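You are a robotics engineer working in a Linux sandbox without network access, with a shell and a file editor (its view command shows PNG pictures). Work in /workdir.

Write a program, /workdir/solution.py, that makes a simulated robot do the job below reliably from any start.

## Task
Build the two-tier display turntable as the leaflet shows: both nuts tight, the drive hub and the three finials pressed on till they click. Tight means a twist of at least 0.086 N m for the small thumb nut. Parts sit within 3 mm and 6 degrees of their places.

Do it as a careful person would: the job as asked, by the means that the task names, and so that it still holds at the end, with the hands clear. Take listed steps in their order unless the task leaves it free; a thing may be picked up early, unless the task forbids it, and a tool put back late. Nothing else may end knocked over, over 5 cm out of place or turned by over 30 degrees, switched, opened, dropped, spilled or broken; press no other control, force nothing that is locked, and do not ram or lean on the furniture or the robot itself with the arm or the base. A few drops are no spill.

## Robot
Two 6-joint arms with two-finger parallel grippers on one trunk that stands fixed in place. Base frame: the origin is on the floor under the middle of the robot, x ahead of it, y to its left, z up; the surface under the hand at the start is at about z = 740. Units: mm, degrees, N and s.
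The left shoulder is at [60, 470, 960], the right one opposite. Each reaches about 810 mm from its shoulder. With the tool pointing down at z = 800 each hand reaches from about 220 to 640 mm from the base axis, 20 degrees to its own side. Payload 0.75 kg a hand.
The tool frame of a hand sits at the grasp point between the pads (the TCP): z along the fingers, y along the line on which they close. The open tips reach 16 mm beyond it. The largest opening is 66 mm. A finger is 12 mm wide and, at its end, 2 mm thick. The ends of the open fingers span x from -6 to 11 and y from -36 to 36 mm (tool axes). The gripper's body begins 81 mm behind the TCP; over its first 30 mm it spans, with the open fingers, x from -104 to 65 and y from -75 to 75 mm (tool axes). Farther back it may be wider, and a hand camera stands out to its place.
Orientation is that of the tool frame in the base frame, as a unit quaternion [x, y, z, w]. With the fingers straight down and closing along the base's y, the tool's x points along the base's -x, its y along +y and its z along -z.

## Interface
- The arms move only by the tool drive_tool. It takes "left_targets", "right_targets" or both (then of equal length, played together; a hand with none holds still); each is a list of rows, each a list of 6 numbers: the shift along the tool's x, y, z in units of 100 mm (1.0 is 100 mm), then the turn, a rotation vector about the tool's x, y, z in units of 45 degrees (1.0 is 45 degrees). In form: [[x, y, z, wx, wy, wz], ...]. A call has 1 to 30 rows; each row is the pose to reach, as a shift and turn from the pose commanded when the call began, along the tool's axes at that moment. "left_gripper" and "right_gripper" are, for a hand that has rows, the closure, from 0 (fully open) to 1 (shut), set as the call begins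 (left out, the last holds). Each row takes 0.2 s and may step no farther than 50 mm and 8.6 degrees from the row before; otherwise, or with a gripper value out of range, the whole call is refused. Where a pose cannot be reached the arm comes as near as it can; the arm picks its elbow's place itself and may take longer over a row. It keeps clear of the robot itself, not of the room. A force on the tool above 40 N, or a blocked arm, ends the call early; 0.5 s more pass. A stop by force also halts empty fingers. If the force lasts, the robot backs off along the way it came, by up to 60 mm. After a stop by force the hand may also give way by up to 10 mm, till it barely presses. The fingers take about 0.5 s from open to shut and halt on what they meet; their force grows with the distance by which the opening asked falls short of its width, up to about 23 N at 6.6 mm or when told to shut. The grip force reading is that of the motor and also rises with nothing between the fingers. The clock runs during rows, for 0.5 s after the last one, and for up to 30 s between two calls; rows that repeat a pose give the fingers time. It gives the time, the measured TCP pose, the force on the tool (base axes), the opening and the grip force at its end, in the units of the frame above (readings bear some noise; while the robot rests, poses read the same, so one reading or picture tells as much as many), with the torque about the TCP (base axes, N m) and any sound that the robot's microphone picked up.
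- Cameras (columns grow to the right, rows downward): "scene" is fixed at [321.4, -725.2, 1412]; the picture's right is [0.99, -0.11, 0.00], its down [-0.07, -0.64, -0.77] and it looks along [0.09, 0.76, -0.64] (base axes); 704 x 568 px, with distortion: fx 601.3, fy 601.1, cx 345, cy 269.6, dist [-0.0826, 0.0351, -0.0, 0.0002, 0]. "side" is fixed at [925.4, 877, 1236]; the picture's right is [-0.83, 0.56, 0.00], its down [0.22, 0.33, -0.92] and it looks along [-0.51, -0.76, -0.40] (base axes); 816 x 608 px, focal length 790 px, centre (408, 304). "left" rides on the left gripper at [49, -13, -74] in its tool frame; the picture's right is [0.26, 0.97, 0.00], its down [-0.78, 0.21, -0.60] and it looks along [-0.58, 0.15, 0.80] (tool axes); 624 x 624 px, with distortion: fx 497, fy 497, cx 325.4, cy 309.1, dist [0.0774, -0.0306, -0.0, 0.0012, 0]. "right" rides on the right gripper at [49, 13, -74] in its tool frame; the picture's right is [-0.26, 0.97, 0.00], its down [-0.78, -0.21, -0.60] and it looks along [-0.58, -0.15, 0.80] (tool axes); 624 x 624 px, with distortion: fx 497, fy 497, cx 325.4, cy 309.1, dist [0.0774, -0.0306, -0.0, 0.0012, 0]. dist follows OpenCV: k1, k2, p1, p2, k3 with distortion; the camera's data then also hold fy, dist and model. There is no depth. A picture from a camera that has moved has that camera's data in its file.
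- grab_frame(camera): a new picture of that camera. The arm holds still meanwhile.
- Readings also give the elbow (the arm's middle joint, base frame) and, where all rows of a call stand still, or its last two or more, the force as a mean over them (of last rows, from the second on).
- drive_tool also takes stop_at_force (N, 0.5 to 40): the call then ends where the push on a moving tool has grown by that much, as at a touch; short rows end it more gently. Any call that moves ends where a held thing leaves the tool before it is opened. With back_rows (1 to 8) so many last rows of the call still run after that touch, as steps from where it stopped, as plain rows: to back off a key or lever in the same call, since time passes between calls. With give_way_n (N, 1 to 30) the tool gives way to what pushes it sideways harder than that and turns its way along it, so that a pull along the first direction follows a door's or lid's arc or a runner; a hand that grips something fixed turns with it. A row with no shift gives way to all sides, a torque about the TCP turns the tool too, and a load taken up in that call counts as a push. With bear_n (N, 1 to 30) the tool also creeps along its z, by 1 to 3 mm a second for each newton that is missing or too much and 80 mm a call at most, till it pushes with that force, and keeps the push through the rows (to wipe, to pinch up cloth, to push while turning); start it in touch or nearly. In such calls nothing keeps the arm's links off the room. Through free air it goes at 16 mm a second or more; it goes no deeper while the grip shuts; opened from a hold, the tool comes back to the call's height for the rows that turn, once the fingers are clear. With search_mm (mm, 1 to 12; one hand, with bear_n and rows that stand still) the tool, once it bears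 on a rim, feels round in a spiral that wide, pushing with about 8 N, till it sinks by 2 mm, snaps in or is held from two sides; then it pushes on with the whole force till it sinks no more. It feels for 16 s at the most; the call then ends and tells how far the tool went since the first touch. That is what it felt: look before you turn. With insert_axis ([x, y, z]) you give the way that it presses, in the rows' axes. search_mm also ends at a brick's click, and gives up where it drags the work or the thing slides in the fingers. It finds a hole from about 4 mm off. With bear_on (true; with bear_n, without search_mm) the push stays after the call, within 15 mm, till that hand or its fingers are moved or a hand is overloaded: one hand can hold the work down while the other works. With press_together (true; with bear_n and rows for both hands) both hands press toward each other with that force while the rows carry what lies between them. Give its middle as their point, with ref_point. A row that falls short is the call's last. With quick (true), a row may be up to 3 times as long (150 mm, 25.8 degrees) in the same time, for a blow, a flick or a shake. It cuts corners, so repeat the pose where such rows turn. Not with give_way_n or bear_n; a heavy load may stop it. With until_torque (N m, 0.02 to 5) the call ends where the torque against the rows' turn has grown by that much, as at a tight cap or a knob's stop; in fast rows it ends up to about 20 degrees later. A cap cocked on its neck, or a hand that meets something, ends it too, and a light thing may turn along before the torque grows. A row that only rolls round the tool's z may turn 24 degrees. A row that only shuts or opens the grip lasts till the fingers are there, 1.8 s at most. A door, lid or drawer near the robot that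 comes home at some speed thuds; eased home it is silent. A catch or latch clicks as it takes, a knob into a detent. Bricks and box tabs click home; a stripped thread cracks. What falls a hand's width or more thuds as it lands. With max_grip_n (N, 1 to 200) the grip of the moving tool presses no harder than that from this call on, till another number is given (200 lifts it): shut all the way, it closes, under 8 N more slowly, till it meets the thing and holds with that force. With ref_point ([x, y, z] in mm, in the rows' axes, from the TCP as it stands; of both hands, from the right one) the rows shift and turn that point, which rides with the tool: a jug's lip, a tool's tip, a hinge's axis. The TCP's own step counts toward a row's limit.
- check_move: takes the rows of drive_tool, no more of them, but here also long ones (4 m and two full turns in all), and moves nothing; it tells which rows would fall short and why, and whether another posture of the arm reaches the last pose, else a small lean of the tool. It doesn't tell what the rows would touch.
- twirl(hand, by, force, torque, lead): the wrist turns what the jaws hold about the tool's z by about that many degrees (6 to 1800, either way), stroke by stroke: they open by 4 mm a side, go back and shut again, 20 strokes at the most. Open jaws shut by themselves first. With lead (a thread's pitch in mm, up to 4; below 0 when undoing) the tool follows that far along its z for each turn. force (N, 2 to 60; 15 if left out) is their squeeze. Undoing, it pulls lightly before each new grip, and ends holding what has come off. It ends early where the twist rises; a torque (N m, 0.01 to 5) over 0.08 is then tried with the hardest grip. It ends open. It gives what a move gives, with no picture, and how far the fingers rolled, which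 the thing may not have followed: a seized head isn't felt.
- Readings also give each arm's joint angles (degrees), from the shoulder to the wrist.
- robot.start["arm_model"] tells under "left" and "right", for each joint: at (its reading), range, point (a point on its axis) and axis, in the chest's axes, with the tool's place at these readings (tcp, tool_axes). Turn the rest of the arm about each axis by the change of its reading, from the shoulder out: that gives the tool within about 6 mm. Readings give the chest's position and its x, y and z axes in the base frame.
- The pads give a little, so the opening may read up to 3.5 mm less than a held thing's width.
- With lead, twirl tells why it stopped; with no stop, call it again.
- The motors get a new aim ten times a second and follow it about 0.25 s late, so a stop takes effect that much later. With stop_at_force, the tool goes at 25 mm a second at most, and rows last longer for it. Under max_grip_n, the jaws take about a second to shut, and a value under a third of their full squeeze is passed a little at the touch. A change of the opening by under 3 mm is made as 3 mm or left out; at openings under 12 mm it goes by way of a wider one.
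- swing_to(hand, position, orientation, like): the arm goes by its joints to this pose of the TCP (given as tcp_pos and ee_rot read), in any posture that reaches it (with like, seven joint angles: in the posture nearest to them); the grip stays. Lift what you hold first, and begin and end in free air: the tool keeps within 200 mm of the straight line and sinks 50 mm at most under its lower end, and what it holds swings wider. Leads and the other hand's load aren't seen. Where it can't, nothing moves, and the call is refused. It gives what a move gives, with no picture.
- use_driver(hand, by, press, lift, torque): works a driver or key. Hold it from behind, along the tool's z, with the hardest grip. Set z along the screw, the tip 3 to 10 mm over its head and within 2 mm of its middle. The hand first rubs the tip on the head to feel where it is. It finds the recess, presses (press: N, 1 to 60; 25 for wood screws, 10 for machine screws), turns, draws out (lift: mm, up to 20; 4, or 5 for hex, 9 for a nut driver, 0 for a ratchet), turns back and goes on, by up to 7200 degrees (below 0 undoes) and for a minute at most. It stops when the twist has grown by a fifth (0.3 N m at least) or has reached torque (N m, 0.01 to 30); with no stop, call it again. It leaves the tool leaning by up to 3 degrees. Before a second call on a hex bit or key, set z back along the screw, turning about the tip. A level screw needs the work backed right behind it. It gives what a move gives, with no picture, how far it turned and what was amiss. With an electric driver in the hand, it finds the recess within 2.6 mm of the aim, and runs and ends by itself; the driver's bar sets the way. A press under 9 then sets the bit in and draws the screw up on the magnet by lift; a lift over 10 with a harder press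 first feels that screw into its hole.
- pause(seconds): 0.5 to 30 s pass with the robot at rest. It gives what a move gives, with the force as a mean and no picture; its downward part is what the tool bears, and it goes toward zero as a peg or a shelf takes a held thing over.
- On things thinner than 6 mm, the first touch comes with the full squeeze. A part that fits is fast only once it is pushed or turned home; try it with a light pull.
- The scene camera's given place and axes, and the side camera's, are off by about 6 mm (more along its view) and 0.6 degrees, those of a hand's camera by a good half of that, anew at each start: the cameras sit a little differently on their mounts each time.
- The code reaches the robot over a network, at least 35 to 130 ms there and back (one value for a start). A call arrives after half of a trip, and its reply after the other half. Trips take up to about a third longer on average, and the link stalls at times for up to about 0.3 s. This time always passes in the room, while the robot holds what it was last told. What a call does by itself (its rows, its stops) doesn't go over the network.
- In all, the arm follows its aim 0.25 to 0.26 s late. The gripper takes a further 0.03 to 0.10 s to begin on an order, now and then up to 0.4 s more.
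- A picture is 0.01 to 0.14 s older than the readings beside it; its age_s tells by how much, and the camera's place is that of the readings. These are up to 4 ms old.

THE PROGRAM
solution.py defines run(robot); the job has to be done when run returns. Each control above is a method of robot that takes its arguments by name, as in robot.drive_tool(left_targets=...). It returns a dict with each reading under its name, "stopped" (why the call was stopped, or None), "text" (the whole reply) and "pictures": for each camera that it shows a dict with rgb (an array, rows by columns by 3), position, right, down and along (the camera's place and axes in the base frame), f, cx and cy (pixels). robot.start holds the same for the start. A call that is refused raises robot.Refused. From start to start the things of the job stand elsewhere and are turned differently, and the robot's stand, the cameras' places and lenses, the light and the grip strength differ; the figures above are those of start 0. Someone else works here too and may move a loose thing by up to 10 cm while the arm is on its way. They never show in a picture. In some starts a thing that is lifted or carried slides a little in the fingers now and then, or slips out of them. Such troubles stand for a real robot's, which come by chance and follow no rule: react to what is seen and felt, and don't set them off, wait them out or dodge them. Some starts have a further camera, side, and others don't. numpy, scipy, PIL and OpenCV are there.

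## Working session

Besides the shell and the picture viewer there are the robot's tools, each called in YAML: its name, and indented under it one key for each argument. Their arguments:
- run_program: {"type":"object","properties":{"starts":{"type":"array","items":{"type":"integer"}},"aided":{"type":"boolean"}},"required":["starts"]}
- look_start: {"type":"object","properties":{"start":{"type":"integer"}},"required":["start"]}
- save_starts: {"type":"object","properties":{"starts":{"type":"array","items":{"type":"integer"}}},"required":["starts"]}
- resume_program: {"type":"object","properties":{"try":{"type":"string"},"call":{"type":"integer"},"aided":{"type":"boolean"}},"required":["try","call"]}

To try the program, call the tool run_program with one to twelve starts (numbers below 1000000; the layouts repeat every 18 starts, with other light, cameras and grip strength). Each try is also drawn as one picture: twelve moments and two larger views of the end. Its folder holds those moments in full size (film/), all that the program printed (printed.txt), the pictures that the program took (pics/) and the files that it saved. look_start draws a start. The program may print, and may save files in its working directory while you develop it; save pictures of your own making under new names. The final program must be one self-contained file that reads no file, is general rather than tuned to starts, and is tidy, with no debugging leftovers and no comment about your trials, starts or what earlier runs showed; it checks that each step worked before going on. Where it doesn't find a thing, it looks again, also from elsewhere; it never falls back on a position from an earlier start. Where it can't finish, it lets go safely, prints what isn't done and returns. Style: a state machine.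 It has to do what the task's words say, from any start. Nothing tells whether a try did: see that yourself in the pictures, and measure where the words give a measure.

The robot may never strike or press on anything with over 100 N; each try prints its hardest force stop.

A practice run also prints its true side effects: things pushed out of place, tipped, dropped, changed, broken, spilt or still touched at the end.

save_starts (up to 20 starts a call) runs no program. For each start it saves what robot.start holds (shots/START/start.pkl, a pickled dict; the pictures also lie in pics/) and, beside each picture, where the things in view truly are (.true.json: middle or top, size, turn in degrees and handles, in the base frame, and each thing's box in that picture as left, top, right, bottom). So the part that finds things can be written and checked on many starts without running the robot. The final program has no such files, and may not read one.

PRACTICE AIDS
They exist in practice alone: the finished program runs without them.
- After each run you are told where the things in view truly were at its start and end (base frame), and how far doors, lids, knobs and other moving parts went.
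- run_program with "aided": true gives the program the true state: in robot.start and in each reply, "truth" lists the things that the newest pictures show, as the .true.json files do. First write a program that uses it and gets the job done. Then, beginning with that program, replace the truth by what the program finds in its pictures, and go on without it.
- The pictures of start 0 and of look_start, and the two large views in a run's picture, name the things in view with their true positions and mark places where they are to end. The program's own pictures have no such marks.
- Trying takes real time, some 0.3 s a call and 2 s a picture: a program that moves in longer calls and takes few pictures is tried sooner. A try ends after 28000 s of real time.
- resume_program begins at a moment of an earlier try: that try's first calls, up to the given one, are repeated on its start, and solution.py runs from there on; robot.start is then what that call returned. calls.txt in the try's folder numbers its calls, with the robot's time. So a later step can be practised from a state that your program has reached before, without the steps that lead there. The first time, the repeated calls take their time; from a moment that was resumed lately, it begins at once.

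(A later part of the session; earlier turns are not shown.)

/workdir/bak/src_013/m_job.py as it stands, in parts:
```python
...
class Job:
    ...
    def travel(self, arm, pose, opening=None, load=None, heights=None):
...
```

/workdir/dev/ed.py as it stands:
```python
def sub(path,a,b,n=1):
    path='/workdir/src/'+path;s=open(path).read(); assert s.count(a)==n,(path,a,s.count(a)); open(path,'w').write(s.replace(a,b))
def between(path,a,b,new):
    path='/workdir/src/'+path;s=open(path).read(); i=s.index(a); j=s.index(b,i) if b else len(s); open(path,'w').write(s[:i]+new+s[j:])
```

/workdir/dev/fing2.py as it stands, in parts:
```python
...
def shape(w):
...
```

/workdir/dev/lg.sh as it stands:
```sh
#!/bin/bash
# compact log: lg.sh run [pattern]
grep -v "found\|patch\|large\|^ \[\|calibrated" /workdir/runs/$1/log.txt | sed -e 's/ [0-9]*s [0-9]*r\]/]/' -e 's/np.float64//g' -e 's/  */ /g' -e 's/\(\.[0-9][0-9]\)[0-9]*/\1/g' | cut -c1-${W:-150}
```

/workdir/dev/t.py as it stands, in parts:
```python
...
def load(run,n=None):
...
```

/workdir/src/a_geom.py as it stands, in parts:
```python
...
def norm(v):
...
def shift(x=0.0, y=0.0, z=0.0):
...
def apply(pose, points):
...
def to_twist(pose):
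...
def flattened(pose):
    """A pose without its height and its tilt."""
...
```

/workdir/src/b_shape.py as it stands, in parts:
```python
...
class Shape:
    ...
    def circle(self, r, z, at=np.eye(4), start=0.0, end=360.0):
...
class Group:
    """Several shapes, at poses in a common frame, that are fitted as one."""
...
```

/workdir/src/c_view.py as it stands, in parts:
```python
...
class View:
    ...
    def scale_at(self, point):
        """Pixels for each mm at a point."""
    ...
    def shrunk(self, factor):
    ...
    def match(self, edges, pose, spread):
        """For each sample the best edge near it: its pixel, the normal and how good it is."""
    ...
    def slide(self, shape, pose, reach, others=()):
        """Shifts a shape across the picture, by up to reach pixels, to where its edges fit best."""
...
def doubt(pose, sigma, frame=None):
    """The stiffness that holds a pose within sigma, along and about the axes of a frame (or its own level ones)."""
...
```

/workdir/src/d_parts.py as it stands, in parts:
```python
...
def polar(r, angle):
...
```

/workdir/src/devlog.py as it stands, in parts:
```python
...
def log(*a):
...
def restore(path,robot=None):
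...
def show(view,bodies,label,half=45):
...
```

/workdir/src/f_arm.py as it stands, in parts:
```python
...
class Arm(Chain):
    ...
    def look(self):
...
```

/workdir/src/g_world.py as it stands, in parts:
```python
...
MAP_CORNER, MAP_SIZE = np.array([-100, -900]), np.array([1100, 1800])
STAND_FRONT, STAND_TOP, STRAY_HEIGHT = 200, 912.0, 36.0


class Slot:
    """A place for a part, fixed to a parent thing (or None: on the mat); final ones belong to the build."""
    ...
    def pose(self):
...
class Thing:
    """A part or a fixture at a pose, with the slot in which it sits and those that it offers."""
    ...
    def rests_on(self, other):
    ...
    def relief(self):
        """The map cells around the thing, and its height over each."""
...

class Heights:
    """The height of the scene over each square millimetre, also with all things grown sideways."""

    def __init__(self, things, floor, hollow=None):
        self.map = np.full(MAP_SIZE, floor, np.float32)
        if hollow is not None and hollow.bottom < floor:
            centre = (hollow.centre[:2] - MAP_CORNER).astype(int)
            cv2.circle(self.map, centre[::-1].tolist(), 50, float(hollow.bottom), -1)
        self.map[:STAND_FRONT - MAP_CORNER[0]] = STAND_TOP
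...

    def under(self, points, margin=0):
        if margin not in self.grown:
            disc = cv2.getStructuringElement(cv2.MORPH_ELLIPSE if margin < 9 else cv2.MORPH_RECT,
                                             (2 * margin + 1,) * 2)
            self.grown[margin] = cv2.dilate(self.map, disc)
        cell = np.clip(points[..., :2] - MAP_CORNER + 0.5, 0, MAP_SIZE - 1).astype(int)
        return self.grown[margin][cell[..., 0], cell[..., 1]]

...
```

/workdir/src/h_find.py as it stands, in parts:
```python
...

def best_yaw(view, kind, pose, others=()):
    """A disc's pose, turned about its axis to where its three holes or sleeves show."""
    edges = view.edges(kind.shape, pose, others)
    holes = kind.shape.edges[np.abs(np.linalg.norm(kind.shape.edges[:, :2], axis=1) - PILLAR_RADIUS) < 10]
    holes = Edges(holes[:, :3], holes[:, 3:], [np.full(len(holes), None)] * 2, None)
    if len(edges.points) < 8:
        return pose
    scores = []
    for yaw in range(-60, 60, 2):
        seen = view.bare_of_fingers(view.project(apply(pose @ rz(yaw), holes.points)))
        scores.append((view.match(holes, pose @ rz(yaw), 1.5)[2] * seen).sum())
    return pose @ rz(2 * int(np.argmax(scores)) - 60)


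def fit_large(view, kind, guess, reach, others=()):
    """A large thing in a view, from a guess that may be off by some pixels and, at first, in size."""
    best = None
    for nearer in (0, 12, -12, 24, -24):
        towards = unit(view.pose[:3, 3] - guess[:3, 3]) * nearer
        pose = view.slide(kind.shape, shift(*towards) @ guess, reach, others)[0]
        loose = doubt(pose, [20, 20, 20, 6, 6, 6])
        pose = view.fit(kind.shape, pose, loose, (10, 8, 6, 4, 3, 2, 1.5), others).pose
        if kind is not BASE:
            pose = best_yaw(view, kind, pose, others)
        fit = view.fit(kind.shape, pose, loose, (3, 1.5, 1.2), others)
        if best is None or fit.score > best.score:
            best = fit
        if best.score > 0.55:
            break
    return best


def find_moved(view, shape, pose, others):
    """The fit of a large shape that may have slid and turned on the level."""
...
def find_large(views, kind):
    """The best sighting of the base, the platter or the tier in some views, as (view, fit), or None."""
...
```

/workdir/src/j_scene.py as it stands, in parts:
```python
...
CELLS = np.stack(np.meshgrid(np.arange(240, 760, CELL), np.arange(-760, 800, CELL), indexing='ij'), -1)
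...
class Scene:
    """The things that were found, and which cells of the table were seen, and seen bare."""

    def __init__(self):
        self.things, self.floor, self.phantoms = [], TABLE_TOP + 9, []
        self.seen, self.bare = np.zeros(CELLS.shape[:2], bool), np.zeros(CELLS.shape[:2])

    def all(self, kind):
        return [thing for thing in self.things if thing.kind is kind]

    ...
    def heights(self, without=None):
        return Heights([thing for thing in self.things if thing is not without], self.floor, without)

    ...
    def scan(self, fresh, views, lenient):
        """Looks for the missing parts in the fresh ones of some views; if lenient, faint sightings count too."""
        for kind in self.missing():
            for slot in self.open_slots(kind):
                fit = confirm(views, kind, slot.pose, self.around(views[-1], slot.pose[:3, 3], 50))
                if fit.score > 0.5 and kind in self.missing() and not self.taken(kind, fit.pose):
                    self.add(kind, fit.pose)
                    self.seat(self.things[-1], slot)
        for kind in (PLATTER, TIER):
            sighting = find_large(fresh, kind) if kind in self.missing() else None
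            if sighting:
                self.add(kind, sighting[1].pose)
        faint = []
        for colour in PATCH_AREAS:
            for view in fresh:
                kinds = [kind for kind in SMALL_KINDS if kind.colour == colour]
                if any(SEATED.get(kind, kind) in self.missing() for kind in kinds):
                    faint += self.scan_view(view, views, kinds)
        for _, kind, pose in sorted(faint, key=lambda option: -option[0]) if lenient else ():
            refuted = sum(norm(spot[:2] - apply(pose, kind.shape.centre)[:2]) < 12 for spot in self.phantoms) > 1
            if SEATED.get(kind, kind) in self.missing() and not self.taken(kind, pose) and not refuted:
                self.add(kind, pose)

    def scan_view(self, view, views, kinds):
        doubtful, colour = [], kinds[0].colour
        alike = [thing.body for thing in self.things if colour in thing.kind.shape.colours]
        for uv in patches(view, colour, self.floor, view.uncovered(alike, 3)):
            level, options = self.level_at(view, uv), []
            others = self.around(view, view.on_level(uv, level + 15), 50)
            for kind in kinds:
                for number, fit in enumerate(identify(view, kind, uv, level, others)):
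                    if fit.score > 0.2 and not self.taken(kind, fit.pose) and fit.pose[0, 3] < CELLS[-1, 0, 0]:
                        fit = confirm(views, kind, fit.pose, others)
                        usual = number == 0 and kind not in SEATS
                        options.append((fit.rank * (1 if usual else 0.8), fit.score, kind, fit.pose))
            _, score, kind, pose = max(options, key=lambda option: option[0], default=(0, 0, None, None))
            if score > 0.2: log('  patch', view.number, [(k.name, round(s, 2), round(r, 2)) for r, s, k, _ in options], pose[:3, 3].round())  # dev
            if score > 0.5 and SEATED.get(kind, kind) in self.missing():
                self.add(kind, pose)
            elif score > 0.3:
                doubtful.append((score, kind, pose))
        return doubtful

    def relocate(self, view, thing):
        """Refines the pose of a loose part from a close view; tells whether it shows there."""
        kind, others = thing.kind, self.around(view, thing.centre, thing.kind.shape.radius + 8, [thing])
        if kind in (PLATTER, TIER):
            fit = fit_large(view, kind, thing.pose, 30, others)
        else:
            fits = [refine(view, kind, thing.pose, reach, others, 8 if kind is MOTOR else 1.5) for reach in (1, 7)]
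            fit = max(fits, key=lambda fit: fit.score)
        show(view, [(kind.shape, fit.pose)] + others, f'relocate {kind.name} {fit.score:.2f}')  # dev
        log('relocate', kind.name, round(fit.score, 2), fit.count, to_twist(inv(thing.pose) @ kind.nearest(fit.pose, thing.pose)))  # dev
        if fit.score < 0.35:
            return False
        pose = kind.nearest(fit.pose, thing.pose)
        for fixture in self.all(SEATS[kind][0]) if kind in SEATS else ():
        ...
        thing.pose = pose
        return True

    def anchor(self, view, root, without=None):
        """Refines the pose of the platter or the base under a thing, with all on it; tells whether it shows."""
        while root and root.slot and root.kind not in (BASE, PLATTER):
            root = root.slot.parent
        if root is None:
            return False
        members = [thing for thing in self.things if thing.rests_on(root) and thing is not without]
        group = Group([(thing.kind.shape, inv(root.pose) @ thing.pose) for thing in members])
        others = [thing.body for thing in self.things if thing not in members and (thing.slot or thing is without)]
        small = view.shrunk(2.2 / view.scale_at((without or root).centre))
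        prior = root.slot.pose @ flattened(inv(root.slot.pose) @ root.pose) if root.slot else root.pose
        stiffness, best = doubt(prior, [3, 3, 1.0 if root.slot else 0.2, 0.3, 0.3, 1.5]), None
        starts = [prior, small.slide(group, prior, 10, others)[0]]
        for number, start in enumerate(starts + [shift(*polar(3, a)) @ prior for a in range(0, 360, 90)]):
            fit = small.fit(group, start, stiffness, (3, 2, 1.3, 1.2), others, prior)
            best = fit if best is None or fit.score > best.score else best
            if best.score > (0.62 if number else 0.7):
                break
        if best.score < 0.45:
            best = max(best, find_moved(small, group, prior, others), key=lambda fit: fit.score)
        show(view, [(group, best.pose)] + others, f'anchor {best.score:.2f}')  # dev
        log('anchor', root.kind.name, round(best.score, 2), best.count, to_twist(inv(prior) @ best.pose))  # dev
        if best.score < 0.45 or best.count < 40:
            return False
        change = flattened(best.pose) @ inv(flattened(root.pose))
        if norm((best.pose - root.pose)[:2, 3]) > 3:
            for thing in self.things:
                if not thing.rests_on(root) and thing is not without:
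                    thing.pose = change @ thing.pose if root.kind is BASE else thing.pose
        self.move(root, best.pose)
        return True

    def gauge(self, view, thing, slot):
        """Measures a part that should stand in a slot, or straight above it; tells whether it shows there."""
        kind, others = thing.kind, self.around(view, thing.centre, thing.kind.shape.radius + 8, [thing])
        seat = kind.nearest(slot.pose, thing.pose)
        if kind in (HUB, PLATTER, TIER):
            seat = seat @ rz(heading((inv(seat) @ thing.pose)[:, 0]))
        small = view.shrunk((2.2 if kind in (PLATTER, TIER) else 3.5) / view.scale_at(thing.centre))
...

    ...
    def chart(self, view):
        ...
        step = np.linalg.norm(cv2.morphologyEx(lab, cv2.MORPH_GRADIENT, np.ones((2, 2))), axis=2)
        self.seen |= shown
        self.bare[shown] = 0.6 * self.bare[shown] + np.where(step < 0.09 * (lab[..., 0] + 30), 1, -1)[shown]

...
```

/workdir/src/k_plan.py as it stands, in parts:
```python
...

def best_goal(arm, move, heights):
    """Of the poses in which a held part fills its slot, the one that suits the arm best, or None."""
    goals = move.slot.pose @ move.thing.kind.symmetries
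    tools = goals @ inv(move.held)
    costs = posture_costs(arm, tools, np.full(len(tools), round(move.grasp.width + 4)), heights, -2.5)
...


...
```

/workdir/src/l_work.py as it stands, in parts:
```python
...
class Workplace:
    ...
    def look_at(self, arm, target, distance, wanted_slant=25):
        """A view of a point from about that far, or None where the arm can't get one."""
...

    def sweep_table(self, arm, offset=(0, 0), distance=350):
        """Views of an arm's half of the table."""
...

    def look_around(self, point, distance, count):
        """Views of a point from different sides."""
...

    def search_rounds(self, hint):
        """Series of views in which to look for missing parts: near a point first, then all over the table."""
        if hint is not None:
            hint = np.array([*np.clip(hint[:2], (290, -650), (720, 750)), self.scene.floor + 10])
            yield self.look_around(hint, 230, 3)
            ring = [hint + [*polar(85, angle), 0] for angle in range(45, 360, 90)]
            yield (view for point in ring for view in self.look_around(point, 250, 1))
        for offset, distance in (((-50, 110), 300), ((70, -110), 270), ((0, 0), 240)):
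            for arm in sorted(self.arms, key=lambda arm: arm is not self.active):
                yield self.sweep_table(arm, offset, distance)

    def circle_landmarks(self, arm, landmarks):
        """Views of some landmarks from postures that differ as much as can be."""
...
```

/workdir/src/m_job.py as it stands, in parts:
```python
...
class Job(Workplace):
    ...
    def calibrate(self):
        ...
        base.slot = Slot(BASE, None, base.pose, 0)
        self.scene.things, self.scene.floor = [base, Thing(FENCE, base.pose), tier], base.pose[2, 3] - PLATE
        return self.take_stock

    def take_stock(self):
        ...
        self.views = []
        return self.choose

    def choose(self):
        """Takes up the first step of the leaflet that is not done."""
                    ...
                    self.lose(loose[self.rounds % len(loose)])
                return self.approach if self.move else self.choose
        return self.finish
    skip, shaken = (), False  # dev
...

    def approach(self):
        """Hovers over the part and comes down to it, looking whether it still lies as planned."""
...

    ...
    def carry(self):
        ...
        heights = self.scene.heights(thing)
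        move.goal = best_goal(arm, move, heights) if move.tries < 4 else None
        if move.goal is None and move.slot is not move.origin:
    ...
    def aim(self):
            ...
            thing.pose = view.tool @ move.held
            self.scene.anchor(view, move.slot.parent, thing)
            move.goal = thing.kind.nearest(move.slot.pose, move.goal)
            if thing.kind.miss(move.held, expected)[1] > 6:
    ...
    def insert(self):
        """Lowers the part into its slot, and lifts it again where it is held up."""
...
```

```bash
cd /workdir && export OMP_NUM_THREADS=1 && cp -r src bak/src_029 && cat > /tmp/a.py <<'E'
import sys;sys.path.insert(0,'/workdir/dev')
from t import *
for r in ('026_start1','026_start5','026_start8'):
    job=devlog.restore(sorted(glob.glob(f'runs/{r}/ck/*.pkl'))[0])
    b=job.scene.all(BASE)[0].pose
    print(r,to_twist(b))
    for t in job.scene.things: print('   ',t.kind.name,apply(inv(b),t.centre).round(),end=';')
    print()
E
python /tmp/a.py; cat dev/p1.py; cat dev/s2.py; ls dev/v | head -50; ls runs/028_start8/dbg
```

```text
026_start1 [487.68  82.4  766.22  -0.09   0.04  -0.68]
    base [-0. -0.  9.];    fence [-0.  0. -6.];    tier [ 105. -310.   10.];    platter [ 28. 345.   3.];    motor [-180.  -76.    6.];    bracket [-146.  162.    5.];    bracket [-196.  239.    5.];    bracket [-195.  335.    4.];    bracket [-133.  -13.    5.];    hub [-160.   57.   -5.];    cradle [-125. -271.   -2.];    roller [-125. -271.    2.];    cradle [-125. -155.   -2.];    roller [-125. -155.    2.];    cradle [-125. -329.   -2.];    roller [-125. -329.    2.];    cradle [-125. -213.   -2.];    roller [-125. -213.    2.];    finial [ -88. -308.   -2.];    finial [ -42. -201.   -2.];    nut [  53. -407.   -6.];    finial [ -53. -365.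   -2.];    holder [  15. -150.   -5.];    pillar [  15. -150.   28.];    holder [  15. -250.   -4.];    pillar [  15. -250.   28.];    holder [  15. -200.   -5.];    pillar [  15. -200.   28.];    nut [ -54. -416.   -6.];
026_start5 [490.64 185.01 760.75  -0.01   0.01  -0.4 ]
    base [0. 0. 9.];    fence [-0.  0. -6.];    tier [ 105. -310.   10.];    platter [ 72. 327.   6.];    motor [169.  28.   6.];    bracket [-128.  392.    4.];    bracket [-164.  242.    6.];    bracket [-48. 121.   5.];    bracket [-128.  -67.    5.];    hub [  58. -211.   -5.];    cradle [-125. -329.   -2.];    roller [-125. -329.    2.];    cradle [-125. -271.   -2.];    roller [-125. -271.    2.];    cradle [-125. -213.   -2.];    roller [-125. -213.    2.];    cradle [-125. -155.   -2.];    roller [-125. -155.    2.];    finial [  28. -405.   -2.];    nut [-132. -366.   -6.];    finial [  78. -124.   -2.];    finial [ -71. -168.   -2.];    nut [-147.   -6.   -6.];    holder [  15. -150.   -5.];    pillar [  15. -150.   28.];    holder [  15. -250.   -5.];    pillar [  15. -250.   28.];    holder [  15. -200.   -5.];    pillar [  15. -200.   28.];
026_start8 [485.96 301.5  760.64  -0.05   0.07   0.74]
    base [-0.  0.  9.];    fence [-0.  0. -6.];    tier [ 104. -310.   11.];    platter [ 10. 387.   2.];    motor [ 100. -176.    6.];    bracket [-137.  284.    4.];    bracket [-117.  227.    5.];    bracket [130.  95.   4.];    bracket [-126.   45.    5.];    hub [-133.  -15.   -5.];    cradle [-125. -155.   -2.];    roller [-125. -155.    2.];    cradle [-125. -213.   -2.];    roller [-125. -213.    2.];    cradle [-125. -271.   -2.];    roller [-125. -271.    2.];    finial [ 178. -178.   -2.];    nut [-193.   15.   -6.];    finial [-130. -409.   -1.];    finial [-191. -282.   -1.];    nut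 [-124. -112.   -6.];    holder [  15. -250.   -5.];    pillar [  15. -249.   28.];    holder [  15. -200.   -4.];    pillar [  15. -200.   28.];    holder [  15. -150.   -4.];    pillar [  15. -150.   28.];    cradle [-125. -329.   -2.];    roller [-125. -329.    2.];
from t import *
for run in sys.argv[1:]:
    job=devlog.restore(sorted(glob.glob(f'runs/{run}/ck/*.pkl'))[-1]);sc=job.scene;t0=time.time();out=[];devlog.S['loud']=False
    for t in sc.things: t.failed=[];t.slot=None
    for kind,parent,offs in STEPS:
        slots=[Slot(kind,p,o) for p in sc.all(parent) for o in offs];n=0
        while slots:
            th=[t for t in sc.all(kind) if t.slot is None];tr=plan(sc,job.arms,th,slots);n+=1
            if tr is None or n>10:
                out.append(f'{kind.name.upper()}-FAIL{[t.centre.round().tolist() for t in th]}{[s.pose[:3,3].round().tolist() for s in slots]}')
                for t,s in zip(th,slots): t.pose=s.pose;t.slot=s
                break
            c,T=grasp_table([tr.arm],kind,tr.slot.pose,sc.heights(tr.thing),kind is NUT);g=kind.grasps.index(tr.grasp)
            out.append(f"{kind.name[:3]}{'' if tr.slot.final else '*'}:{tr.arm.side[0]}{tilt_of(tr.tool):.0f}/{tr.arm.joints(tr.tool)[2]:.0f}>{tilt_of(T[0,g]):.0f}/{tr.arm.joints(T[0,g])[2]:.0f}")
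            tr.thing.pose=tr.slot.pose
            if tr.slot.final: tr.thing.slot=tr.slot;slots.remove(tr.slot)
    print(run,round(time.time()-t0),' '.join(out))
from t import *
for run in sys.argv[1:]:
    job=load(run);sc=job.scene;sc.things=sc.things[:3];t=time.time();L=[]
    devlog.log.__code__;import j_scene;j_scene.log=lambda *a:L.append(a)
    sc.phantoms=[];sc.scan(job.views,job.views,True)
    print(run,round(time.time()-t),'s missing',[k.name for k in sc.missing()])
    for a in L:
        if a[0]=='  patch' and len(a[2])>1: print('   ',' '.join(f'{n}:{s:.2f}/{r:.2f}' for n,s,r in a[2]),a[3])
    print('   odd:',[(t.kind.name,t.centre.round().tolist(),round(angle_between(t.pose[:3,2],UP))) for t in sc.things if t.kind in PARTS and abs(angle_between(t.pose[:3,2],UP)-90*(t.kind is ROLLER))>8])
a.png
b.png
c.png
leaf.png
0649_relocate.jpg
0653_relocate.jpg
0670_anchor.jpg
0674_relocate.jpg
0677_relocate.jpg
0686_anchor.jpg
0686_held.jpg
0689_anchor.jpg
0689_held.jpg
0701_anchor.jpg
0701_gauge.jpg
0703_relocate.jpg
0708_relocate.jpg
0721_anchor.jpg
0721_held.jpg
0726_anchor.jpg
0726_held.jpg
0742_anchor.jpg
0742_gauge.jpg
0744_anchor.jpg
0744_gauge.jpg
0746_anchor.jpg
0746_gauge.jpg
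0748_relocate.jpg
0751_relocate.jpg
0763_anchor.jpg
0763_held.jpg
0767_anchor.jpg
0767_held.jpg
0781_anchor.jpg
0781_gauge.jpg
0783_anchor.jpg
0783_gauge.jpg
0785_anchor.jpg
0785_gauge.jpg
0785_relocate.jpg
0787_relocate.jpg
0792_relocate.jpg
0806_anchor.jpg
0806_held.jpg
0809_anchor.jpg
0809_held.jpg
0824_anchor.jpg
0824_gauge.jpg
0826_anchor.jpg
0826_gauge.jpg
0828_anchor.jpg
0828_gauge.jpg
0828_relocate.jpg
0830_relocate.jpg
0835_relocate.jpg
0848_anchor.jpg
0848_held.jpg
0853_anchor.jpg
0853_held.jpg
0875_anchor.jpg
0875_gauge.jpg
0877_anchor.jpg
0877_gauge.jpg
0879_anchor.jpg
0879_gauge.jpg
0879_relocate.jpg
0881_relocate.jpg
0884_relocate.jpg
0898_anchor.jpg
0898_held.jpg
0903_anchor.jpg
0903_held.jpg
0918_anchor.jpg
0918_gauge.jpg
0920_anchor.jpg
0920_gauge.jpg
0922_anchor.jpg
0922_gauge.jpg
0922_relocate.jpg
0924_relocate.jpg
0929_relocate.jpg
0945_anchor.jpg
0945_held.jpg
0950_anchor.jpg
0950_held.jpg
0971_anchor.jpg
0971_gauge.jpg
0973_anchor.jpg
0973_gauge.jpg
0975_anchor.jpg
0975_gauge.jpg
0975_relocate.jpg
0977_relocate.jpg
0980_relocate.jpg
0997_anchor.jpg
0997_held.jpg
1002_anchor.jpg
1002_held.jpg
1018_anchor.jpg
1018_gauge.jpg
1020_anchor.jpg
1020_gauge.jpg
1022_anchor.jpg
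1022_gauge.jpg
1022_relocate.jpg
1024_relocate.jpg
1027_relocate.jpg
1043_anchor.jpg
1043_held.jpg
1048_anchor.jpg
1048_held.jpg
1065_anchor.jpg
1065_gauge.jpg
1067_anchor.jpg
1067_gauge.jpg
1069_anchor.jpg
1069_gauge.jpg
1069_relocate.jpg
1071_relocate.jpg
1074_relocate.jpg
1087_anchor.jpg
1087_held.jpg
1092_anchor.jpg
1092_held.jpg
1108_anchor.jpg
1108_gauge.jpg
1110_anchor.jpg
1110_gauge.jpg
1112_anchor.jpg
1112_gauge.jpg
1112_relocate.jpg
1114_relocate.jpg
1117_relocate.jpg
1130_anchor.jpg
1130_held.jpg
1135_anchor.jpg
1135_held.jpg
1151_anchor.jpg
1151_gauge.jpg
1153_anchor.jpg
1153_gauge.jpg
1155_anchor.jpg
1155_gauge.jpg
1155_relocate.jpg
1157_relocate.jpg
1162_relocate.jpg
1175_anchor.jpg
1175_held.jpg
1180_anchor.jpg
1180_held.jpg
1203_anchor.jpg
1203_gauge.jpg
1205_anchor.jpg
1205_gauge.jpg
1207_anchor.jpg
1207_gauge.jpg
1207_relocate.jpg
1209_relocate.jpg
1212_relocate.jpg
1227_anchor.jpg
1227_held.jpg
1231_anchor.jpg
1231_held.jpg
1247_anchor.jpg
1247_gauge.jpg
1249_anchor.jpg
1249_gauge.jpg
1251_anchor.jpg
1251_gauge.jpg
1251_relocate.jpg
1253_relocate.jpg
1258_relocate.jpg
1271_anchor.jpg
1271_held.jpg
1276_anchor.jpg
1276_held.jpg
1293_anchor.jpg
1293_gauge.jpg
1295_anchor.jpg
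1295_gauge.jpg
1297_anchor.jpg
1297_gauge.jpg
1297_relocate.jpg
1299_relocate.jpg
1304_relocate.jpg
1317_anchor.jpg
1317_held.jpg
1322_anchor.jpg
1322_held.jpg
1339_anchor.jpg
1339_gauge.jpg
1341_anchor.jpg
1341_gauge.jpg
1343_anchor.jpg
1343_gauge.jpg
1343_relocate.jpg
1345_relocate.jpg
1348_relocate.jpg
1363_anchor.jpg
1363_held.jpg
1368_anchor.jpg
1368_held.jpg
1384_anchor.jpg
1384_gauge.jpg
1386_anchor.jpg
1386_gauge.jpg
1388_anchor.jpg
1388_gauge.jpg
1388_relocate.jpg
```

```bash
cd /workdir && export OMP_NUM_THREADS=1 && cat > /tmp/e.py <<'E'
import sys;sys.path.insert(0,'/workdir/dev')
from ed import *
sub('g_world.py','''STAND_FRONT, STAND_TOP, STRAY_HEIGHT = 200, 912.0, 36.0
''','''STAND_FRONT, STAND_TOP, STRAY_HEIGHT = 200, 912.0, 36.0
# The part of the table around the base where parts can lie, and where the leaflet stands.
WORK_AREA, LEAFLET_FOOT, LEAFLET_HALF_WIDTH = np.array([[-250, -520], [270, 560]]), 228, 260
''')
between('g_world.py','class Heights:','    def under(','''class Ground:
    """The fixed surroundings: the robot's stand and, once the base is known, the mat and what lies beyond it."""

    def __init__(self, base=None):
        self.base = base
        self.floor = TABLE_TOP + 9 if base is None else base[2, 3] - PLATE
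        self.map = np.full(MAP_SIZE, self.floor, np.float32)
        if base is not None:
            x, y = self.local(np.indices(MAP_SIZE).T + MAP_CORNER).T
            self.map += np.clip(1.6 * (x - LEAFLET_FOOT), 0, 240) * (np.abs(y) < LEAFLET_HALF_WIDTH)
            self.map[(y < WORK_AREA[0, 1] - 100) | (y > WORK_AREA[1, 1] + 100)] = STAND_TOP
        self.map[:STAND_FRONT - MAP_CORNER[0]] = STAND_TOP

    def local(self, points):
        return (points[..., :2] - self.base[:2, 3]) @ self.base[:2, :2]

    def within(self, point, margin=0):
        """The nearest point of the mat's level that lies so far inside the work area."""
        return apply(self.base, [*np.clip(self.local(point), WORK_AREA[0] + margin, WORK_AREA[1] - margin), -PLATE])

    def covers(self, point):
        return norm((self.within(point) - point)[:2]) < 1


class Heights:
    """The height of the scene over each square millimetre, also with all things grown sideways."""

    def __init__(self, things, ground, hollow=None):
        self.map, self.floor = ground.map.copy(), ground.floor
        if hollow is not None and hollow.bottom < self.floor:
            centre = (hollow.centre[:2] - MAP_CORNER).astype(int)
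            disc = cv2.circle(np.zeros(MAP_SIZE, np.uint8), centre[::-1].tolist(), 50, 1, -1)
            self.map[(disc > 0) & (self.map < self.floor + 1)] = hollow.bottom
        for thing in things:
            cells, heights = thing.relief()
            self.map[cells] = np.maximum(self.map[cells], heights)
        self.grown = {0: self.map}
        self.lowest_view = self.floor + (70 if things else 125)

''')
sub('j_scene.py','''        self.things, self.floor, self.phantoms = [], TABLE_TOP + 9, []
        self.seen, self.bare = np.zeros(CELLS.shape[:2], bool), np.zeros(CELLS.shape[:2])
''','''        self.things, self.ground, self.phantoms = [], Ground(), []
        self.bare = np.zeros(CELLS.shape[:2])

    @property
    def floor(self):
        return self.ground.floor
''')
sub('j_scene.py','"""The things that were found, and which cells of the table were seen, and seen bare."""','"""The things that were found, and which cells of the table were seen bare."""')
sub('j_scene.py','''        self.seen |= shown
''','')
sub('j_scene.py','if thing is not without], self.floor, without)','if thing is not without], self.ground, without)')
sub('j_scene.py','and fit.pose[0, 3] < CELLS[-1, 0, 0]:','and self.ground.covers(fit.pose[:3, 3]):')
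sub('j_scene.py','''            if sighting:
''','''            if sighting and self.ground.covers(sighting[1].pose[:3, 3]):
''')
sub('m_job.py','self.scene.things, self.scene.floor = [base, Thing(FENCE, base.pose), tier], base.pose[2, 3] - PLATE','self.scene.things, self.scene.ground = [base, Thing(FENCE, base.pose), tier], Ground(base.pose)')
between('l_work.py','    def sweep_table(','    def look_around(','''    def sweep_table(self, arm):
        """First views of an arm's half of the table, from high up."""
        for x, y in ((380, 590), (590, 590), (590, 350), (380, 350), (380, 110), (590, 110)):
            view = self.look_at(arm, np.array([x, -y * arm.sign, TABLE_TOP]), 350)
            if view:
                yield view

    def sweep_area(self, arm, columns, rows, distance):
        """Views of a grid of points on an arm's side of the work area."""
        low, high = WORK_AREA + [[0.3 * distance], [-0.3 * distance]]
        for k, y in enumerate(np.linspace(low[1], high[1], rows)):
            for x in np.linspace(low[0], high[0], columns)[::(-1)**k]:
                point = apply(self.scene.ground.base, [x, y, -PLATE])
                view = self.look_at(arm, point, distance) if point[1] * arm.sign < 0 else None
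                if view:
                    yield view

''')
between('l_work.py','        if hint is not None:','    def circle_landmarks','''        if hint is not None:
            ring = [self.scene.ground.within(hint + [*polar(85, angle), 0], 40) for angle in range(45, 360, 90)]
            yield self.look_around(self.scene.ground.within(hint, 40) + 10 * UP, 230, 3)
            yield (view for point in ring for view in self.look_around(point, 250, 1))
        for columns, rows, distance in ((2, 5, 320), (3, 6, 250)):
            for arm in sorted(self.arms, key=lambda arm: arm is not self.active):
                yield self.sweep_area(arm, columns, rows, distance)

''')
E
python /tmp/e.py; W=170 dev/lg.sh 028_start8 | sed -n 1,110p
```

```text
[647] plan platter [491. 688. 763.] left to [485. 302. 803.] True costs 0.0 0.0 tilt 0
[649] relocate platter 0.65 266 [-0.1 0.39 0.97 0.11 0.15 -0.05]
[651] step 32.0 [31.86 0.54]
[652] step 21.2 [21.02 0.47]
[653] relocate platter 0.6 252 [ 0.06 -0.05 0.21 -0.03 0.05 0.04]
[654] creep 0.0 [13.17 0.38]
[655] creep 0 [4.85 0.27]
[656] creep 0 [0.08 0.51]
[656] grip at [0.08 0.51]
[657] gripped 29.0 30
[661] REPLY drive_tool stopped in row 5 (left hand): the held thing left the tool; the commanded pose is now the measured one ['stopped in row 5 (left hand): the held thi
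[661] RECOVER
[663] LOSE platter [498. 670. 839.]
[670] anchor base 0.53 2333 [0.51 0.1 0.19 0.14 0.14 0.28]
[672] plan platter [494. 687. 765.] left to [486. 302. 803.] True costs 0.0 0.0 tilt 3
[674] relocate platter 0.64 266 [-0.35 -0.09 0.55 0.03 -0.02 -0.01]
[675] step 32.0 [31.79 0.63]
[676] step 21.2 [21.25 0.11]
[677] relocate platter 0.6 252 [ 0.11 -0.13 0.12 -0.07 0.08 0.02]
[678] creep 0.0 [13.31 1.48]
[679] creep 0 [4.92 0.69]
[680] creep 0 [-0.59 0.62]
[680] grip at [-0.59 0.62]
[681] gripped 29.0 30
[686] held 0.65 [-0.64 -0.16 0.17 -0.03 0.01 -0.03]
[686] anchor base 0.0 0 [-0. 0. 0. 0. -0. 0.]
[687] step 16.6 [15.8 1.17]
[688] step 10.6 [10.77 0.56]
[689] held 0.64 [-0. 0.01 0.02 -0. -0.01 -0. ]
[689] anchor base 0.0 0 [-0. 0. 0. 0. -0. 0.]
[690] step 7.6 [7.91 0.27]
[691] creep 0.0 [5.81 0.58]
[692] creep 0 [2.6 1.08]
[693] creep 0 [1.29 1.27]
[694] creep 0 [0.44 0.91]
[694] inserted [-0.36 0.91]
[701] anchor base 0.89 99 [-0.27 -0.03 0.24 0.04 0.01 0. ]
[701] gauge platter 0.75 444 [ 1.2 -0.04 -0.65] [-0.42 0.43 0.01]
[701] plan pillar [503. 152. 789.] left to [485. 354. 809.] True costs 0.1 0.0 tilt 0
[703] relocate pillar 0.5 136 [-0.06 -0.48 0.15 -0.22 -0.3 0. ]
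[705] step 32.0 [33.35 0.72]
[707] step 24 [22.13 0.67]
[708] relocate pillar 0.53 138 [ 0.39 -0.13 -0.72 0.02 -0.06 -0. ]
[709] creep 0.0 [16.07 0.27]
[710] creep 0 [9.31 0.51]
[711] creep 0 [2.23 0.48]
[712] creep 0 [-1.68 0.48]
[712] grip at [-1.68 0.48]
[713] gripped 14.5 16
[715] creep 0.0 [9.79 0.29]
[716] creep 0 [5.31 0.26]
[717] creep 0 [-0.08 0.49]
[721] held 0.68 [-0.04 -0.14 -0.49 0.05 0.52 -0. ]
[721] anchor platter 0.74 136 [ 0.4 0.04 -0.56 -0.12 -0.02 0.08]
[723] step 24.5 [24.5 0.61]
[725] step 18.5 [17.89 0.5 ]
[726] held 0.64 [ 0. -0.01 -0.05 0.04 -0.14 -0. ]
[726] anchor platter 0.71 134 [-0.15 -0.28 -0.81 -0.15 -0.05 -0.02]
[727] step 15.5 [15.88 1.42]
[728] again [14.85 0.54]
[729] creep 0.0 [11.78 0.27]
[730] creep 0 [7.86 0.36]
[731] creep 0 [4.64 0.23]
[732] creep 0 [1.81 0.44]
[733] creep 0 [1.83 0.79]
[734] creep 2.5 [1.39 1.35]
[735] creep 5.0 [1.32 1.06]
[736] creep 7.5 [1.54 1.03]
[736] inserted [0.74 1.03]
[742] anchor platter 0.75 158 [-0.25 -0.23 -1.12 -0.29 0.26 -0.31]
[742] gauge pillar 0.51 156 [0.06 0.21 2.02] [-0.32 -0.42 -0. ]
[744] anchor platter 0.78 374 [-0.06 0.06 -1.06 -0.35 0.16 0.19]
[744] gauge pillar 0.53 157 [0.42 0.09 1.99] [-0.26 -0.61 0. ]
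[746] anchor platter 0.71 423 [ 0.1 0.27 -0.31 -0.08 0.24 -0.04]
[746] gauge pillar 0.44 138 [ 0.09 -0.05 0.61] [-0.62 0.24 0. ]
[746] plan pillar [503. 102. 789.] left to [533. 277. 808.] True costs 0.4 0.1 tilt 5
[748] relocate pillar 0.53 138 [ 0.12 -0.46 0.31 -0.25 -0.51 0. ]
[749] step 32.0 [34.43 0.75]
[750] step 24 [24.33 0.77]
[751] relocate pillar 0.5 136 [ 0.14 -0.37 -0.52 -0.02 -0.14 -0. ]
[752] creep 0.0 [15.51 1.1 ]
[753] creep 0 [7.13 0.32]
[754] creep 0 [0.31 0.3 ]
[754] grip at [0.31 0.3 ]
[755] gripped 14.5 16
[757] creep 0.0 [8.82 0.17]
[758] creep 0 [4.55 0.04]
[759] creep 0 [0.27 0.49]
[763] held 0.65 [-0.49 0.12 0.1 0.07 1.21 -0.01]
[763] anchor platter 0.88 107 [-0.31 -0.66 -0.85 -0.04 0.08 0.45]
[764] step 24.5 [24.07 0.2 ]
[766] step 18.5 [17.82 0.9 ]
[767] held 0.72 [ 0.04 -0.01 -0.12 -0.06 -0.16 0.01]
[767] anchor platter 0.89 92 [-0.03 -0.1 -0.85 -0.02 0.12 0.15]
[768] step 15.5 [14.63 0.6 ]
[769] creep 0.0 [10.65 0.09]
[770] creep 0 [6.27 0.29]
[771] creep 0 [1.95 0.05]
[772] creep 0 [1.68 1.17]
[773] creep 2.5 [1.6 1.75]
[774] creep 5.0 [1.67 1.01]
[775] creep 7.5 [1.73 0.73]
[775] inserted [0.93 0.73]
[781] anchor platter 0.86 97 [-0.69 0.19 -0.88 0. 0.08 -0.27]
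[781] gauge pillar 0.62 156 [ 0.51 -0.37 1.84] [-0.57 -0.08 0. ]
[783] anchor platter 0.61 368 [ 0.34 0.54 -0.37 -0.49 0.32 -0.53]
[783] gauge pillar 0.59 149 [ 0.34 -0.63 1.55] [-0.37 -0.72 0. ]
[785] anchor platter 0.64 390 [-0.08 -0.39 -1.32 -0.33 0.05 -0.2 ]
[785] gauge pillar 0.48 157 [0.62 0.23 1.8 ] [ 0.25 -0.03 0. ]
[785] NOT SEATED
```

```bash
cd /workdir && export OMP_NUM_THREADS=1 && grep -h "relocate pillar" runs/02[89]*/log.txt | cut -c1-70 | awk '{print $1,$6,$7}' | tr '\n' ';'; ls runs/029_start8/views runs/029_start8/ck runs/028_start8/ck | tr '\n' ' '; python dev/mont.py /tmp/m.png 3 0.7 runs/028_start8/dbg/0703_relocate.jpg runs/028_start8/dbg/0708_relocate.jpg runs/028_start8/dbg/0792_relocate.jpg runs/028_start8/dbg/0721_anchor.jpg runs/028_start8/dbg/0742_gauge.jpg runs/028_start8/dbg/0785_anchor.jpg
```

```text
[703 0.5 136;[708 0.53 138;[748 0.53 138;[751 0.5 136;[785 0.48 156;[787 0.55 153;[792 0.47 155;[828 0.59 156;[830 0.53 153;[835 0.61 155;[879 0.58 158;[881 0.53 153;[884 0.6 156;[922 0.58 158;[924 0.51 153;[929 0.6 155;[975 0.59 138;[977 0.54 153;[980 0.6 155;[1022 0.6 158;[1024 0.52 153;[1027 0.6 156;[1069 0.57 139;[1071 0.52 153;[1074 0.6 156;[1112 0.62 139;[1114 0.53 153;[1117 0.59 156;[1155 0.61 139;[1157 0.52 153;[1162 0.59 156;[1207 0.61 148;[1209 0.42 154;[1212 0.55 138;[1251 0.61 140;[1253 0.52 153;[1258 0.59 155;[1297 0.63 139;[1299 0.53 153;[1304 0.59 156;[1343 0.62 145;[1345 0.44 156;[1348 0.56 156;[1388 0.6 140;[748 0.51 141;[751 0.48 139;[785 0.09 145;[878 0.38 161;[884 0.34 141;[981 0.37 141;[984 0.36 140;[1021 0.19 146;runs/028_start8/ck: 0647.pkl 0668.pkl 0670.pkl 0672.pkl 0701.pkl 0746.pkl 0785.pkl 0828.pkl 0879.pkl 0922.pkl 0975.pkl 1022.pkl 1069.pkl 1112.pkl 1155.pkl 1207.pkl 1251.pkl 1297.pkl 1343.pkl 1388.pkl  runs/029_start8/ck: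 0746.pkl 0785.pkl 0875.pkl 0888.pkl 0978.pkl 1021.pkl 1110.pkl 1185.pkl  runs/029_start8/views: 0748.pkl 0751.pkl 0765.pkl 0769.pkl 0781.pkl 0783.pkl 0785.pkl 0787.pkl 0790.pkl 0792.pkl 0794.pkl 0796.pkl 0798.pkl 0800.pkl 0802.pkl 0804.pkl 0806.pkl 0808.pkl 0810.pkl 0812.pkl 0815.pkl 0817.pkl 0819.pkl 0821.pkl 0823.pkl 0825.pkl 0827.pkl 0829.pkl 0831.pkl 0833.pkl 0835.pkl 0837.pkl 0840.pkl 0842.pkl 0844.pkl 0846.pkl 0848.pkl 0850.pkl 0852.pkl 0854.pkl 0856.pkl 0858.pkl 0860.pkl 0862.pkl 0865.pkl 0867.pkl 0869.pkl 0871.pkl 0873.pkl 0875.pkl 0878.pkl 0884.pkl 0890.pkl 0892.pkl 0895.pkl 0897.pkl 0899.pkl 0901.pkl 0903.pkl 0905.pkl 0907.pkl 0909.pkl 0911.pkl 0913.pkl 0915.pkl 0918.pkl 0920.pkl 0922.pkl 0924.pkl 0926.pkl 0928.pkl 0930.pkl 0932.pkl 0934.pkl 0936.pkl 0938.pkl 0940.pkl 0943.pkl 0945.pkl 0947.pkl 0949.pkl 0951.pkl 0953.pkl 0955.pkl 0957.pkl 0959.pkl 0961.pkl 0963.pkl 0965.pkl 0968.pkl 0970.pkl 0972.pkl 0974.pkl 0976.pkl 0978.pkl 0981.pkl 0984.pkl 0999.pkl 1003.pkl 1017.pkl 1019.pkl 1021.pkl 1023.pkl 1025.pkl 1027.pkl 1029.pkl 1031.pkl 1033.pkl 1035.pkl 1037.pkl 1039.pkl 1041.pkl 1043.pkl 1045.pkl 1047.pkl 1050.pkl 1052.pkl 1054.pkl 1056.pkl 1058.pkl 1060.pkl 1062.pkl 1064.pkl 1066.pkl 1068.pkl 1070.pkl 1072.pkl 1075.pkl 1077.pkl 1079.pkl 1081.pkl 1083.pkl 1085.pkl 1087.pkl 1089.pkl 1091.pkl 1093.pkl 1095.pkl 1097.pkl 1100.pkl 1102.pkl 1104.pkl 1106.pkl 1108.pkl 1110.pkl 1112.pkl 1114.pkl 1116.pkl 1118.pkl 1120.pkl 1122.pkl 1125.pkl 1127.pkl 1129.pkl 1131.pkl 1133.pkl 1135.pkl 1137.pkl 1139.pkl 1141.pkl 1143.pkl 1145.pkl 1147.pkl 1150.pkl 1152.pkl 1154.pkl 1156.pkl 1158.pkl 1160.pkl 1162.pkl 1164.pkl 1166.pkl 1168.pkl 1170.pkl 1172.pkl 1175.pkl 1177.pkl 1179.pkl 1181.pkl 1183.pkl 1185.pkl 
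```

View /tmp/m.png

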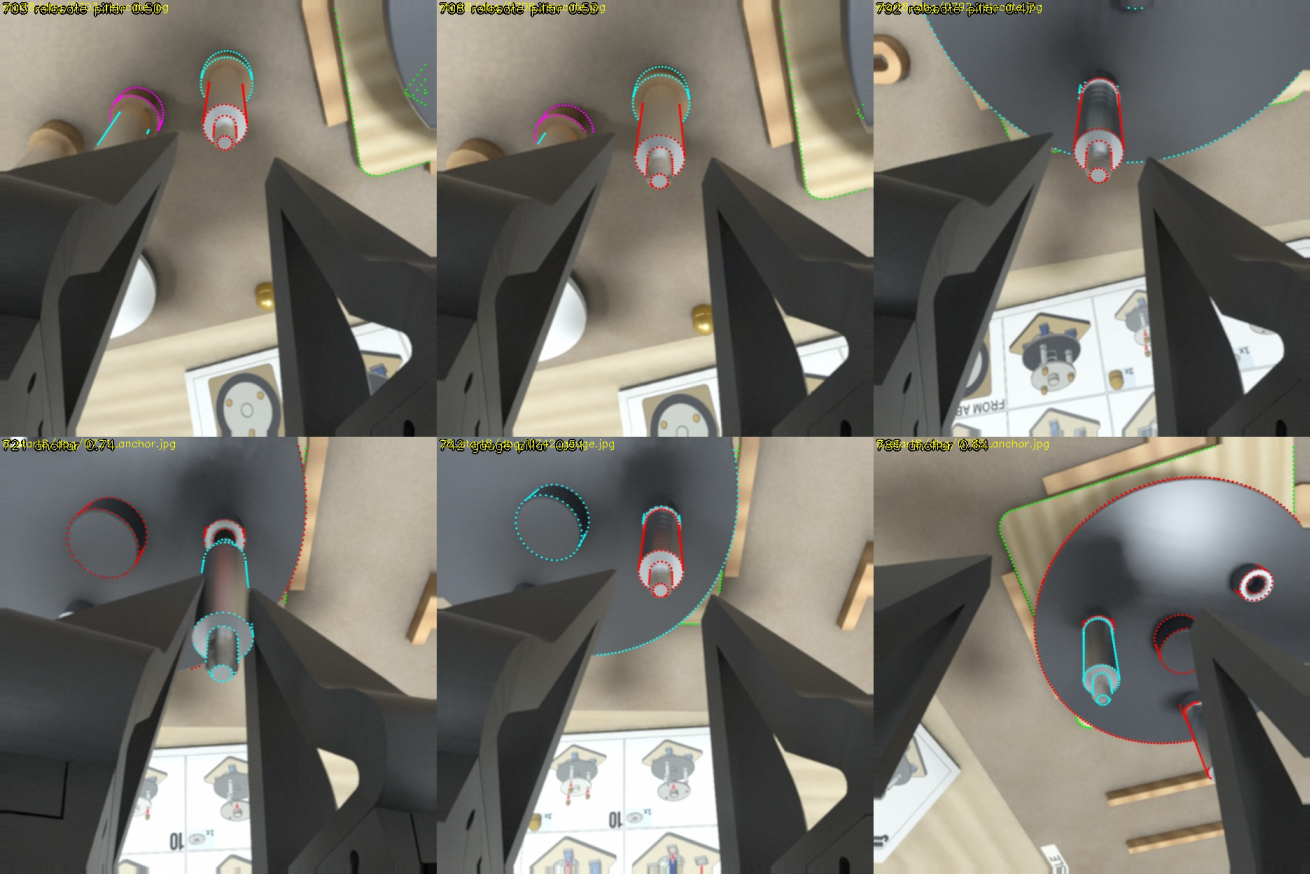

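```bash
cd /workdir && export OMP_NUM_THREADS=1 && cat > /tmp/e.py <<'E'
import sys;sys.path.insert(0,'/workdir/dev')
from ed import *
sub('j_scene.py','''        if fit.score < 0.35:
            return False
        pose = kind.nearest''','''        if fit.score < (0.25 if kind is PILLAR else 0.35):
            return False
        pose = kind.nearest''')
between('h_find.py','def best_yaw(','def fit_large(','''def best_yaw(view, shape, pose, others=(), most=60):
    """The pose of a disc, turned about its axis to where its three holes, sleeves or pillars show."""
    options = []
    for yaw in range(-most, most, 2):
        edges = view.edges(shape, pose @ rz(yaw), others)
        near = np.abs(np.linalg.norm(edges.points[:, :2], axis=1) - PILLAR_RADIUS) < 10
        quality = view.match(edges, pose @ rz(yaw), 1.5)[2][near] if near.any() else np.zeros(0)
        options.append(((quality - 0.4).sum() - 2 * min(abs(yaw), 2), yaw))
    return pose @ rz(max(options)[1])


''')
sub('h_find.py','pose = best_yaw(view, kind, pose, others)','pose = best_yaw(view, kind.shape, pose, others)')
between('j_scene.py','    def anchor(','    def gauge(','''    def anchor(self, view, root, without=None):
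        """Refines the pose of the platter or the base under a thing, with all that is on it.

        Tells whether it shows where it should; None if too little of it is in view.
        """
        while root and root.slot and root.kind not in (BASE, PLATTER):
            root = root.slot.parent
        if root is None:
            return None
        members = [thing for thing in self.things if thing.rests_on(root) and thing is not without]
        group = Group([(thing.kind.shape, inv(root.pose) @ thing.pose) for thing in members])
        others = [thing.body for thing in self.things if thing not in members and (thing.slot or thing is without)]
        small = view.shrunk(2.2 / view.scale_at((without or root).centre))
        prior = root.slot.pose @ flattened(inv(root.slot.pose) @ root.pose) if root.slot else root.pose
        if root.kind is PLATTER:
            prior = best_yaw(small.shrunk(0.6), group, prior, others, 40)
        stiffness, best = doubt(prior, [3, 3, 1.0 if root.slot else 0.2, 0.3, 0.3, 1.5]), None
        starts = [prior, small.slide(group, prior, 10, others)[0]]
        for number, start in enumerate(starts + [shift(*polar(3, a)) @ prior for a in range(0, 360, 90)]):
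            fit = small.fit(group, start, stiffness, (3, 2, 1.3, 1.2), others, prior)
            best = fit if best is None or fit.score > best.score else best
            if best.score > (0.62 if number else 0.7):
                break
        if best.score < 0.45:
            best = max(best, find_moved(small, group, prior, others), key=lambda fit: fit.score)
        show(view, [(group, best.pose)] + others, f'anchor {best.score:.2f}')  # dev
        log('anchor', root.kind.name, round(best.score, 2), best.count, to_twist(inv(root.pose) @ best.pose))  # dev
        if best.score < 0.45 or best.count < 40:
            return None if best.count < 40 else False
        change = flattened(best.pose) @ inv(flattened(root.pose))
        if norm((best.pose - root.pose)[:2, 3]) > 3:
            for thing in self.things:
                if not thing.rests_on(root) and thing is not without:
                    thing.pose = change @ thing.pose if root.kind is BASE else thing.pose
        self.move(root, best.pose)
        return True

''')
sub('m_job.py','''                return self.approach if self.move else self.choose
''','''                    return self.choose
                return self.preview if kind in (PLATTER, TIER) and self.move.slot.final else self.approach
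''')
sub('m_job.py','''    def approach(self):''','''    def preview(self):
        """Looks at a slot from where the hand will be, as a large part in the hand will hide it."""
        move = self.move
        goal = best_goal(move.arm, move, inv(move.grasp.pose), self.scene.heights(move.thing))
        for height in (90, 40) if goal is not None else ():
            self.travel(move.arm, shift(z=height) @ goal @ move.grasp.pose, FULL_OPENING)
            self.scene.anchor(move.arm.look(), move.slot.parent)
        return self.approach

    def approach(self):''')
sub('m_job.py','best_goal(arm, move, heights) if','best_goal(arm, move, move.held, heights) if')
sub('k_plan.py','def best_goal(arm, move, heights):','def best_goal(arm, move, held, heights):')
sub('k_plan.py','tools = goals @ inv(move.held)','tools = goals @ inv(held)')
sub('m_job.py','''            self.scene.anchor(view, move.slot.parent, thing)
            move.goal =''','''            if self.scene.anchor(view, move.slot.parent, thing) is False and move.slot.final and not thing.failed:
                move.tries, self.shaken = 4, True
                return self.carry
            move.goal =''')
E
python /tmp/e.py; cat > /tmp/a.py <<'E'
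import sys;sys.path.insert(0,'/workdir/dev')
from t import *
job=devlog.restore('runs/029_start8/ck/0746.pkl');sc=job.scene
sc.ground=Ground(sc.all(BASE)[0].pose)
print(sc.ground.map[::100,::100].round())
job=load('026_start8')
t0=time.time()
for k in (PLATTER,TIER): v,f=find_large(job.views,k);print(to_twist(f.pose),f.score,time.time()-t0)
E
python /tmp/a.py
```

```text
[[912. 912. 912. 912. 912. 912. 912. 912. 912. 912. 912. 912. 912. 912. 912. 912. 912. 912.]
 [912. 912. 912. 912. 912. 912. 912. 912. 912. 912. 912. 912. 912. 912. 912. 912. 912. 912.]
 [912. 912. 912. 912. 912. 912. 912. 912. 912. 912. 912. 912. 912. 912. 912. 912. 912. 912.]
 [912. 912. 912. 912. 912. 912. 749. 749. 749. 749. 749. 749. 749. 749. 749. 749. 749. 749.]
 [912. 912. 912. 912. 912. 912. 749. 749. 749. 749. 749. 749. 749. 749. 749. 749. 749. 749.]
 [912. 912. 912. 912. 912. 912. 749. 749. 749. 749. 749. 749. 749. 749. 749. 749. 749. 749.]
 [912. 912. 912. 912. 912. 912. 749. 749. 749. 749. 749. 749. 749. 749. 749. 749. 749. 749.]
 [912. 912. 912. 912. 912. 912. 749. 749. 749. 749. 749. 749. 749. 749. 749. 749. 749. 749.]
 [912. 912. 912. 912. 912. 912. 749. 749. 749. 749. 749. 749. 749. 749. 749. 749. 749. 749.]
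 [912. 912. 912. 912. 912. 912. 749. 749. 749. 749. 886. 887. 888. 889. 890. 749. 749. 749.]
 [912. 912. 912. 912. 912. 912. 749. 749. 749. 749. 989. 989. 989. 989. 989. 749. 749. 749.]]
large platter 0 0.78 0.68 542 [490.81 688.29 754.75   0.2    0.13 -51.65]
[490.81 688.29 754.75   0.2    0.13 -51.65] 0.6837961585306768 5.004903793334961
large tier 15 0.64 0.8 351 [594.36  -7.22 762.41  -0.15  -0.09   0.49]
[594.36  -7.22 762.41  -0.15  -0.09   0.49] 0.7997823564416058 9.384318828582764
```

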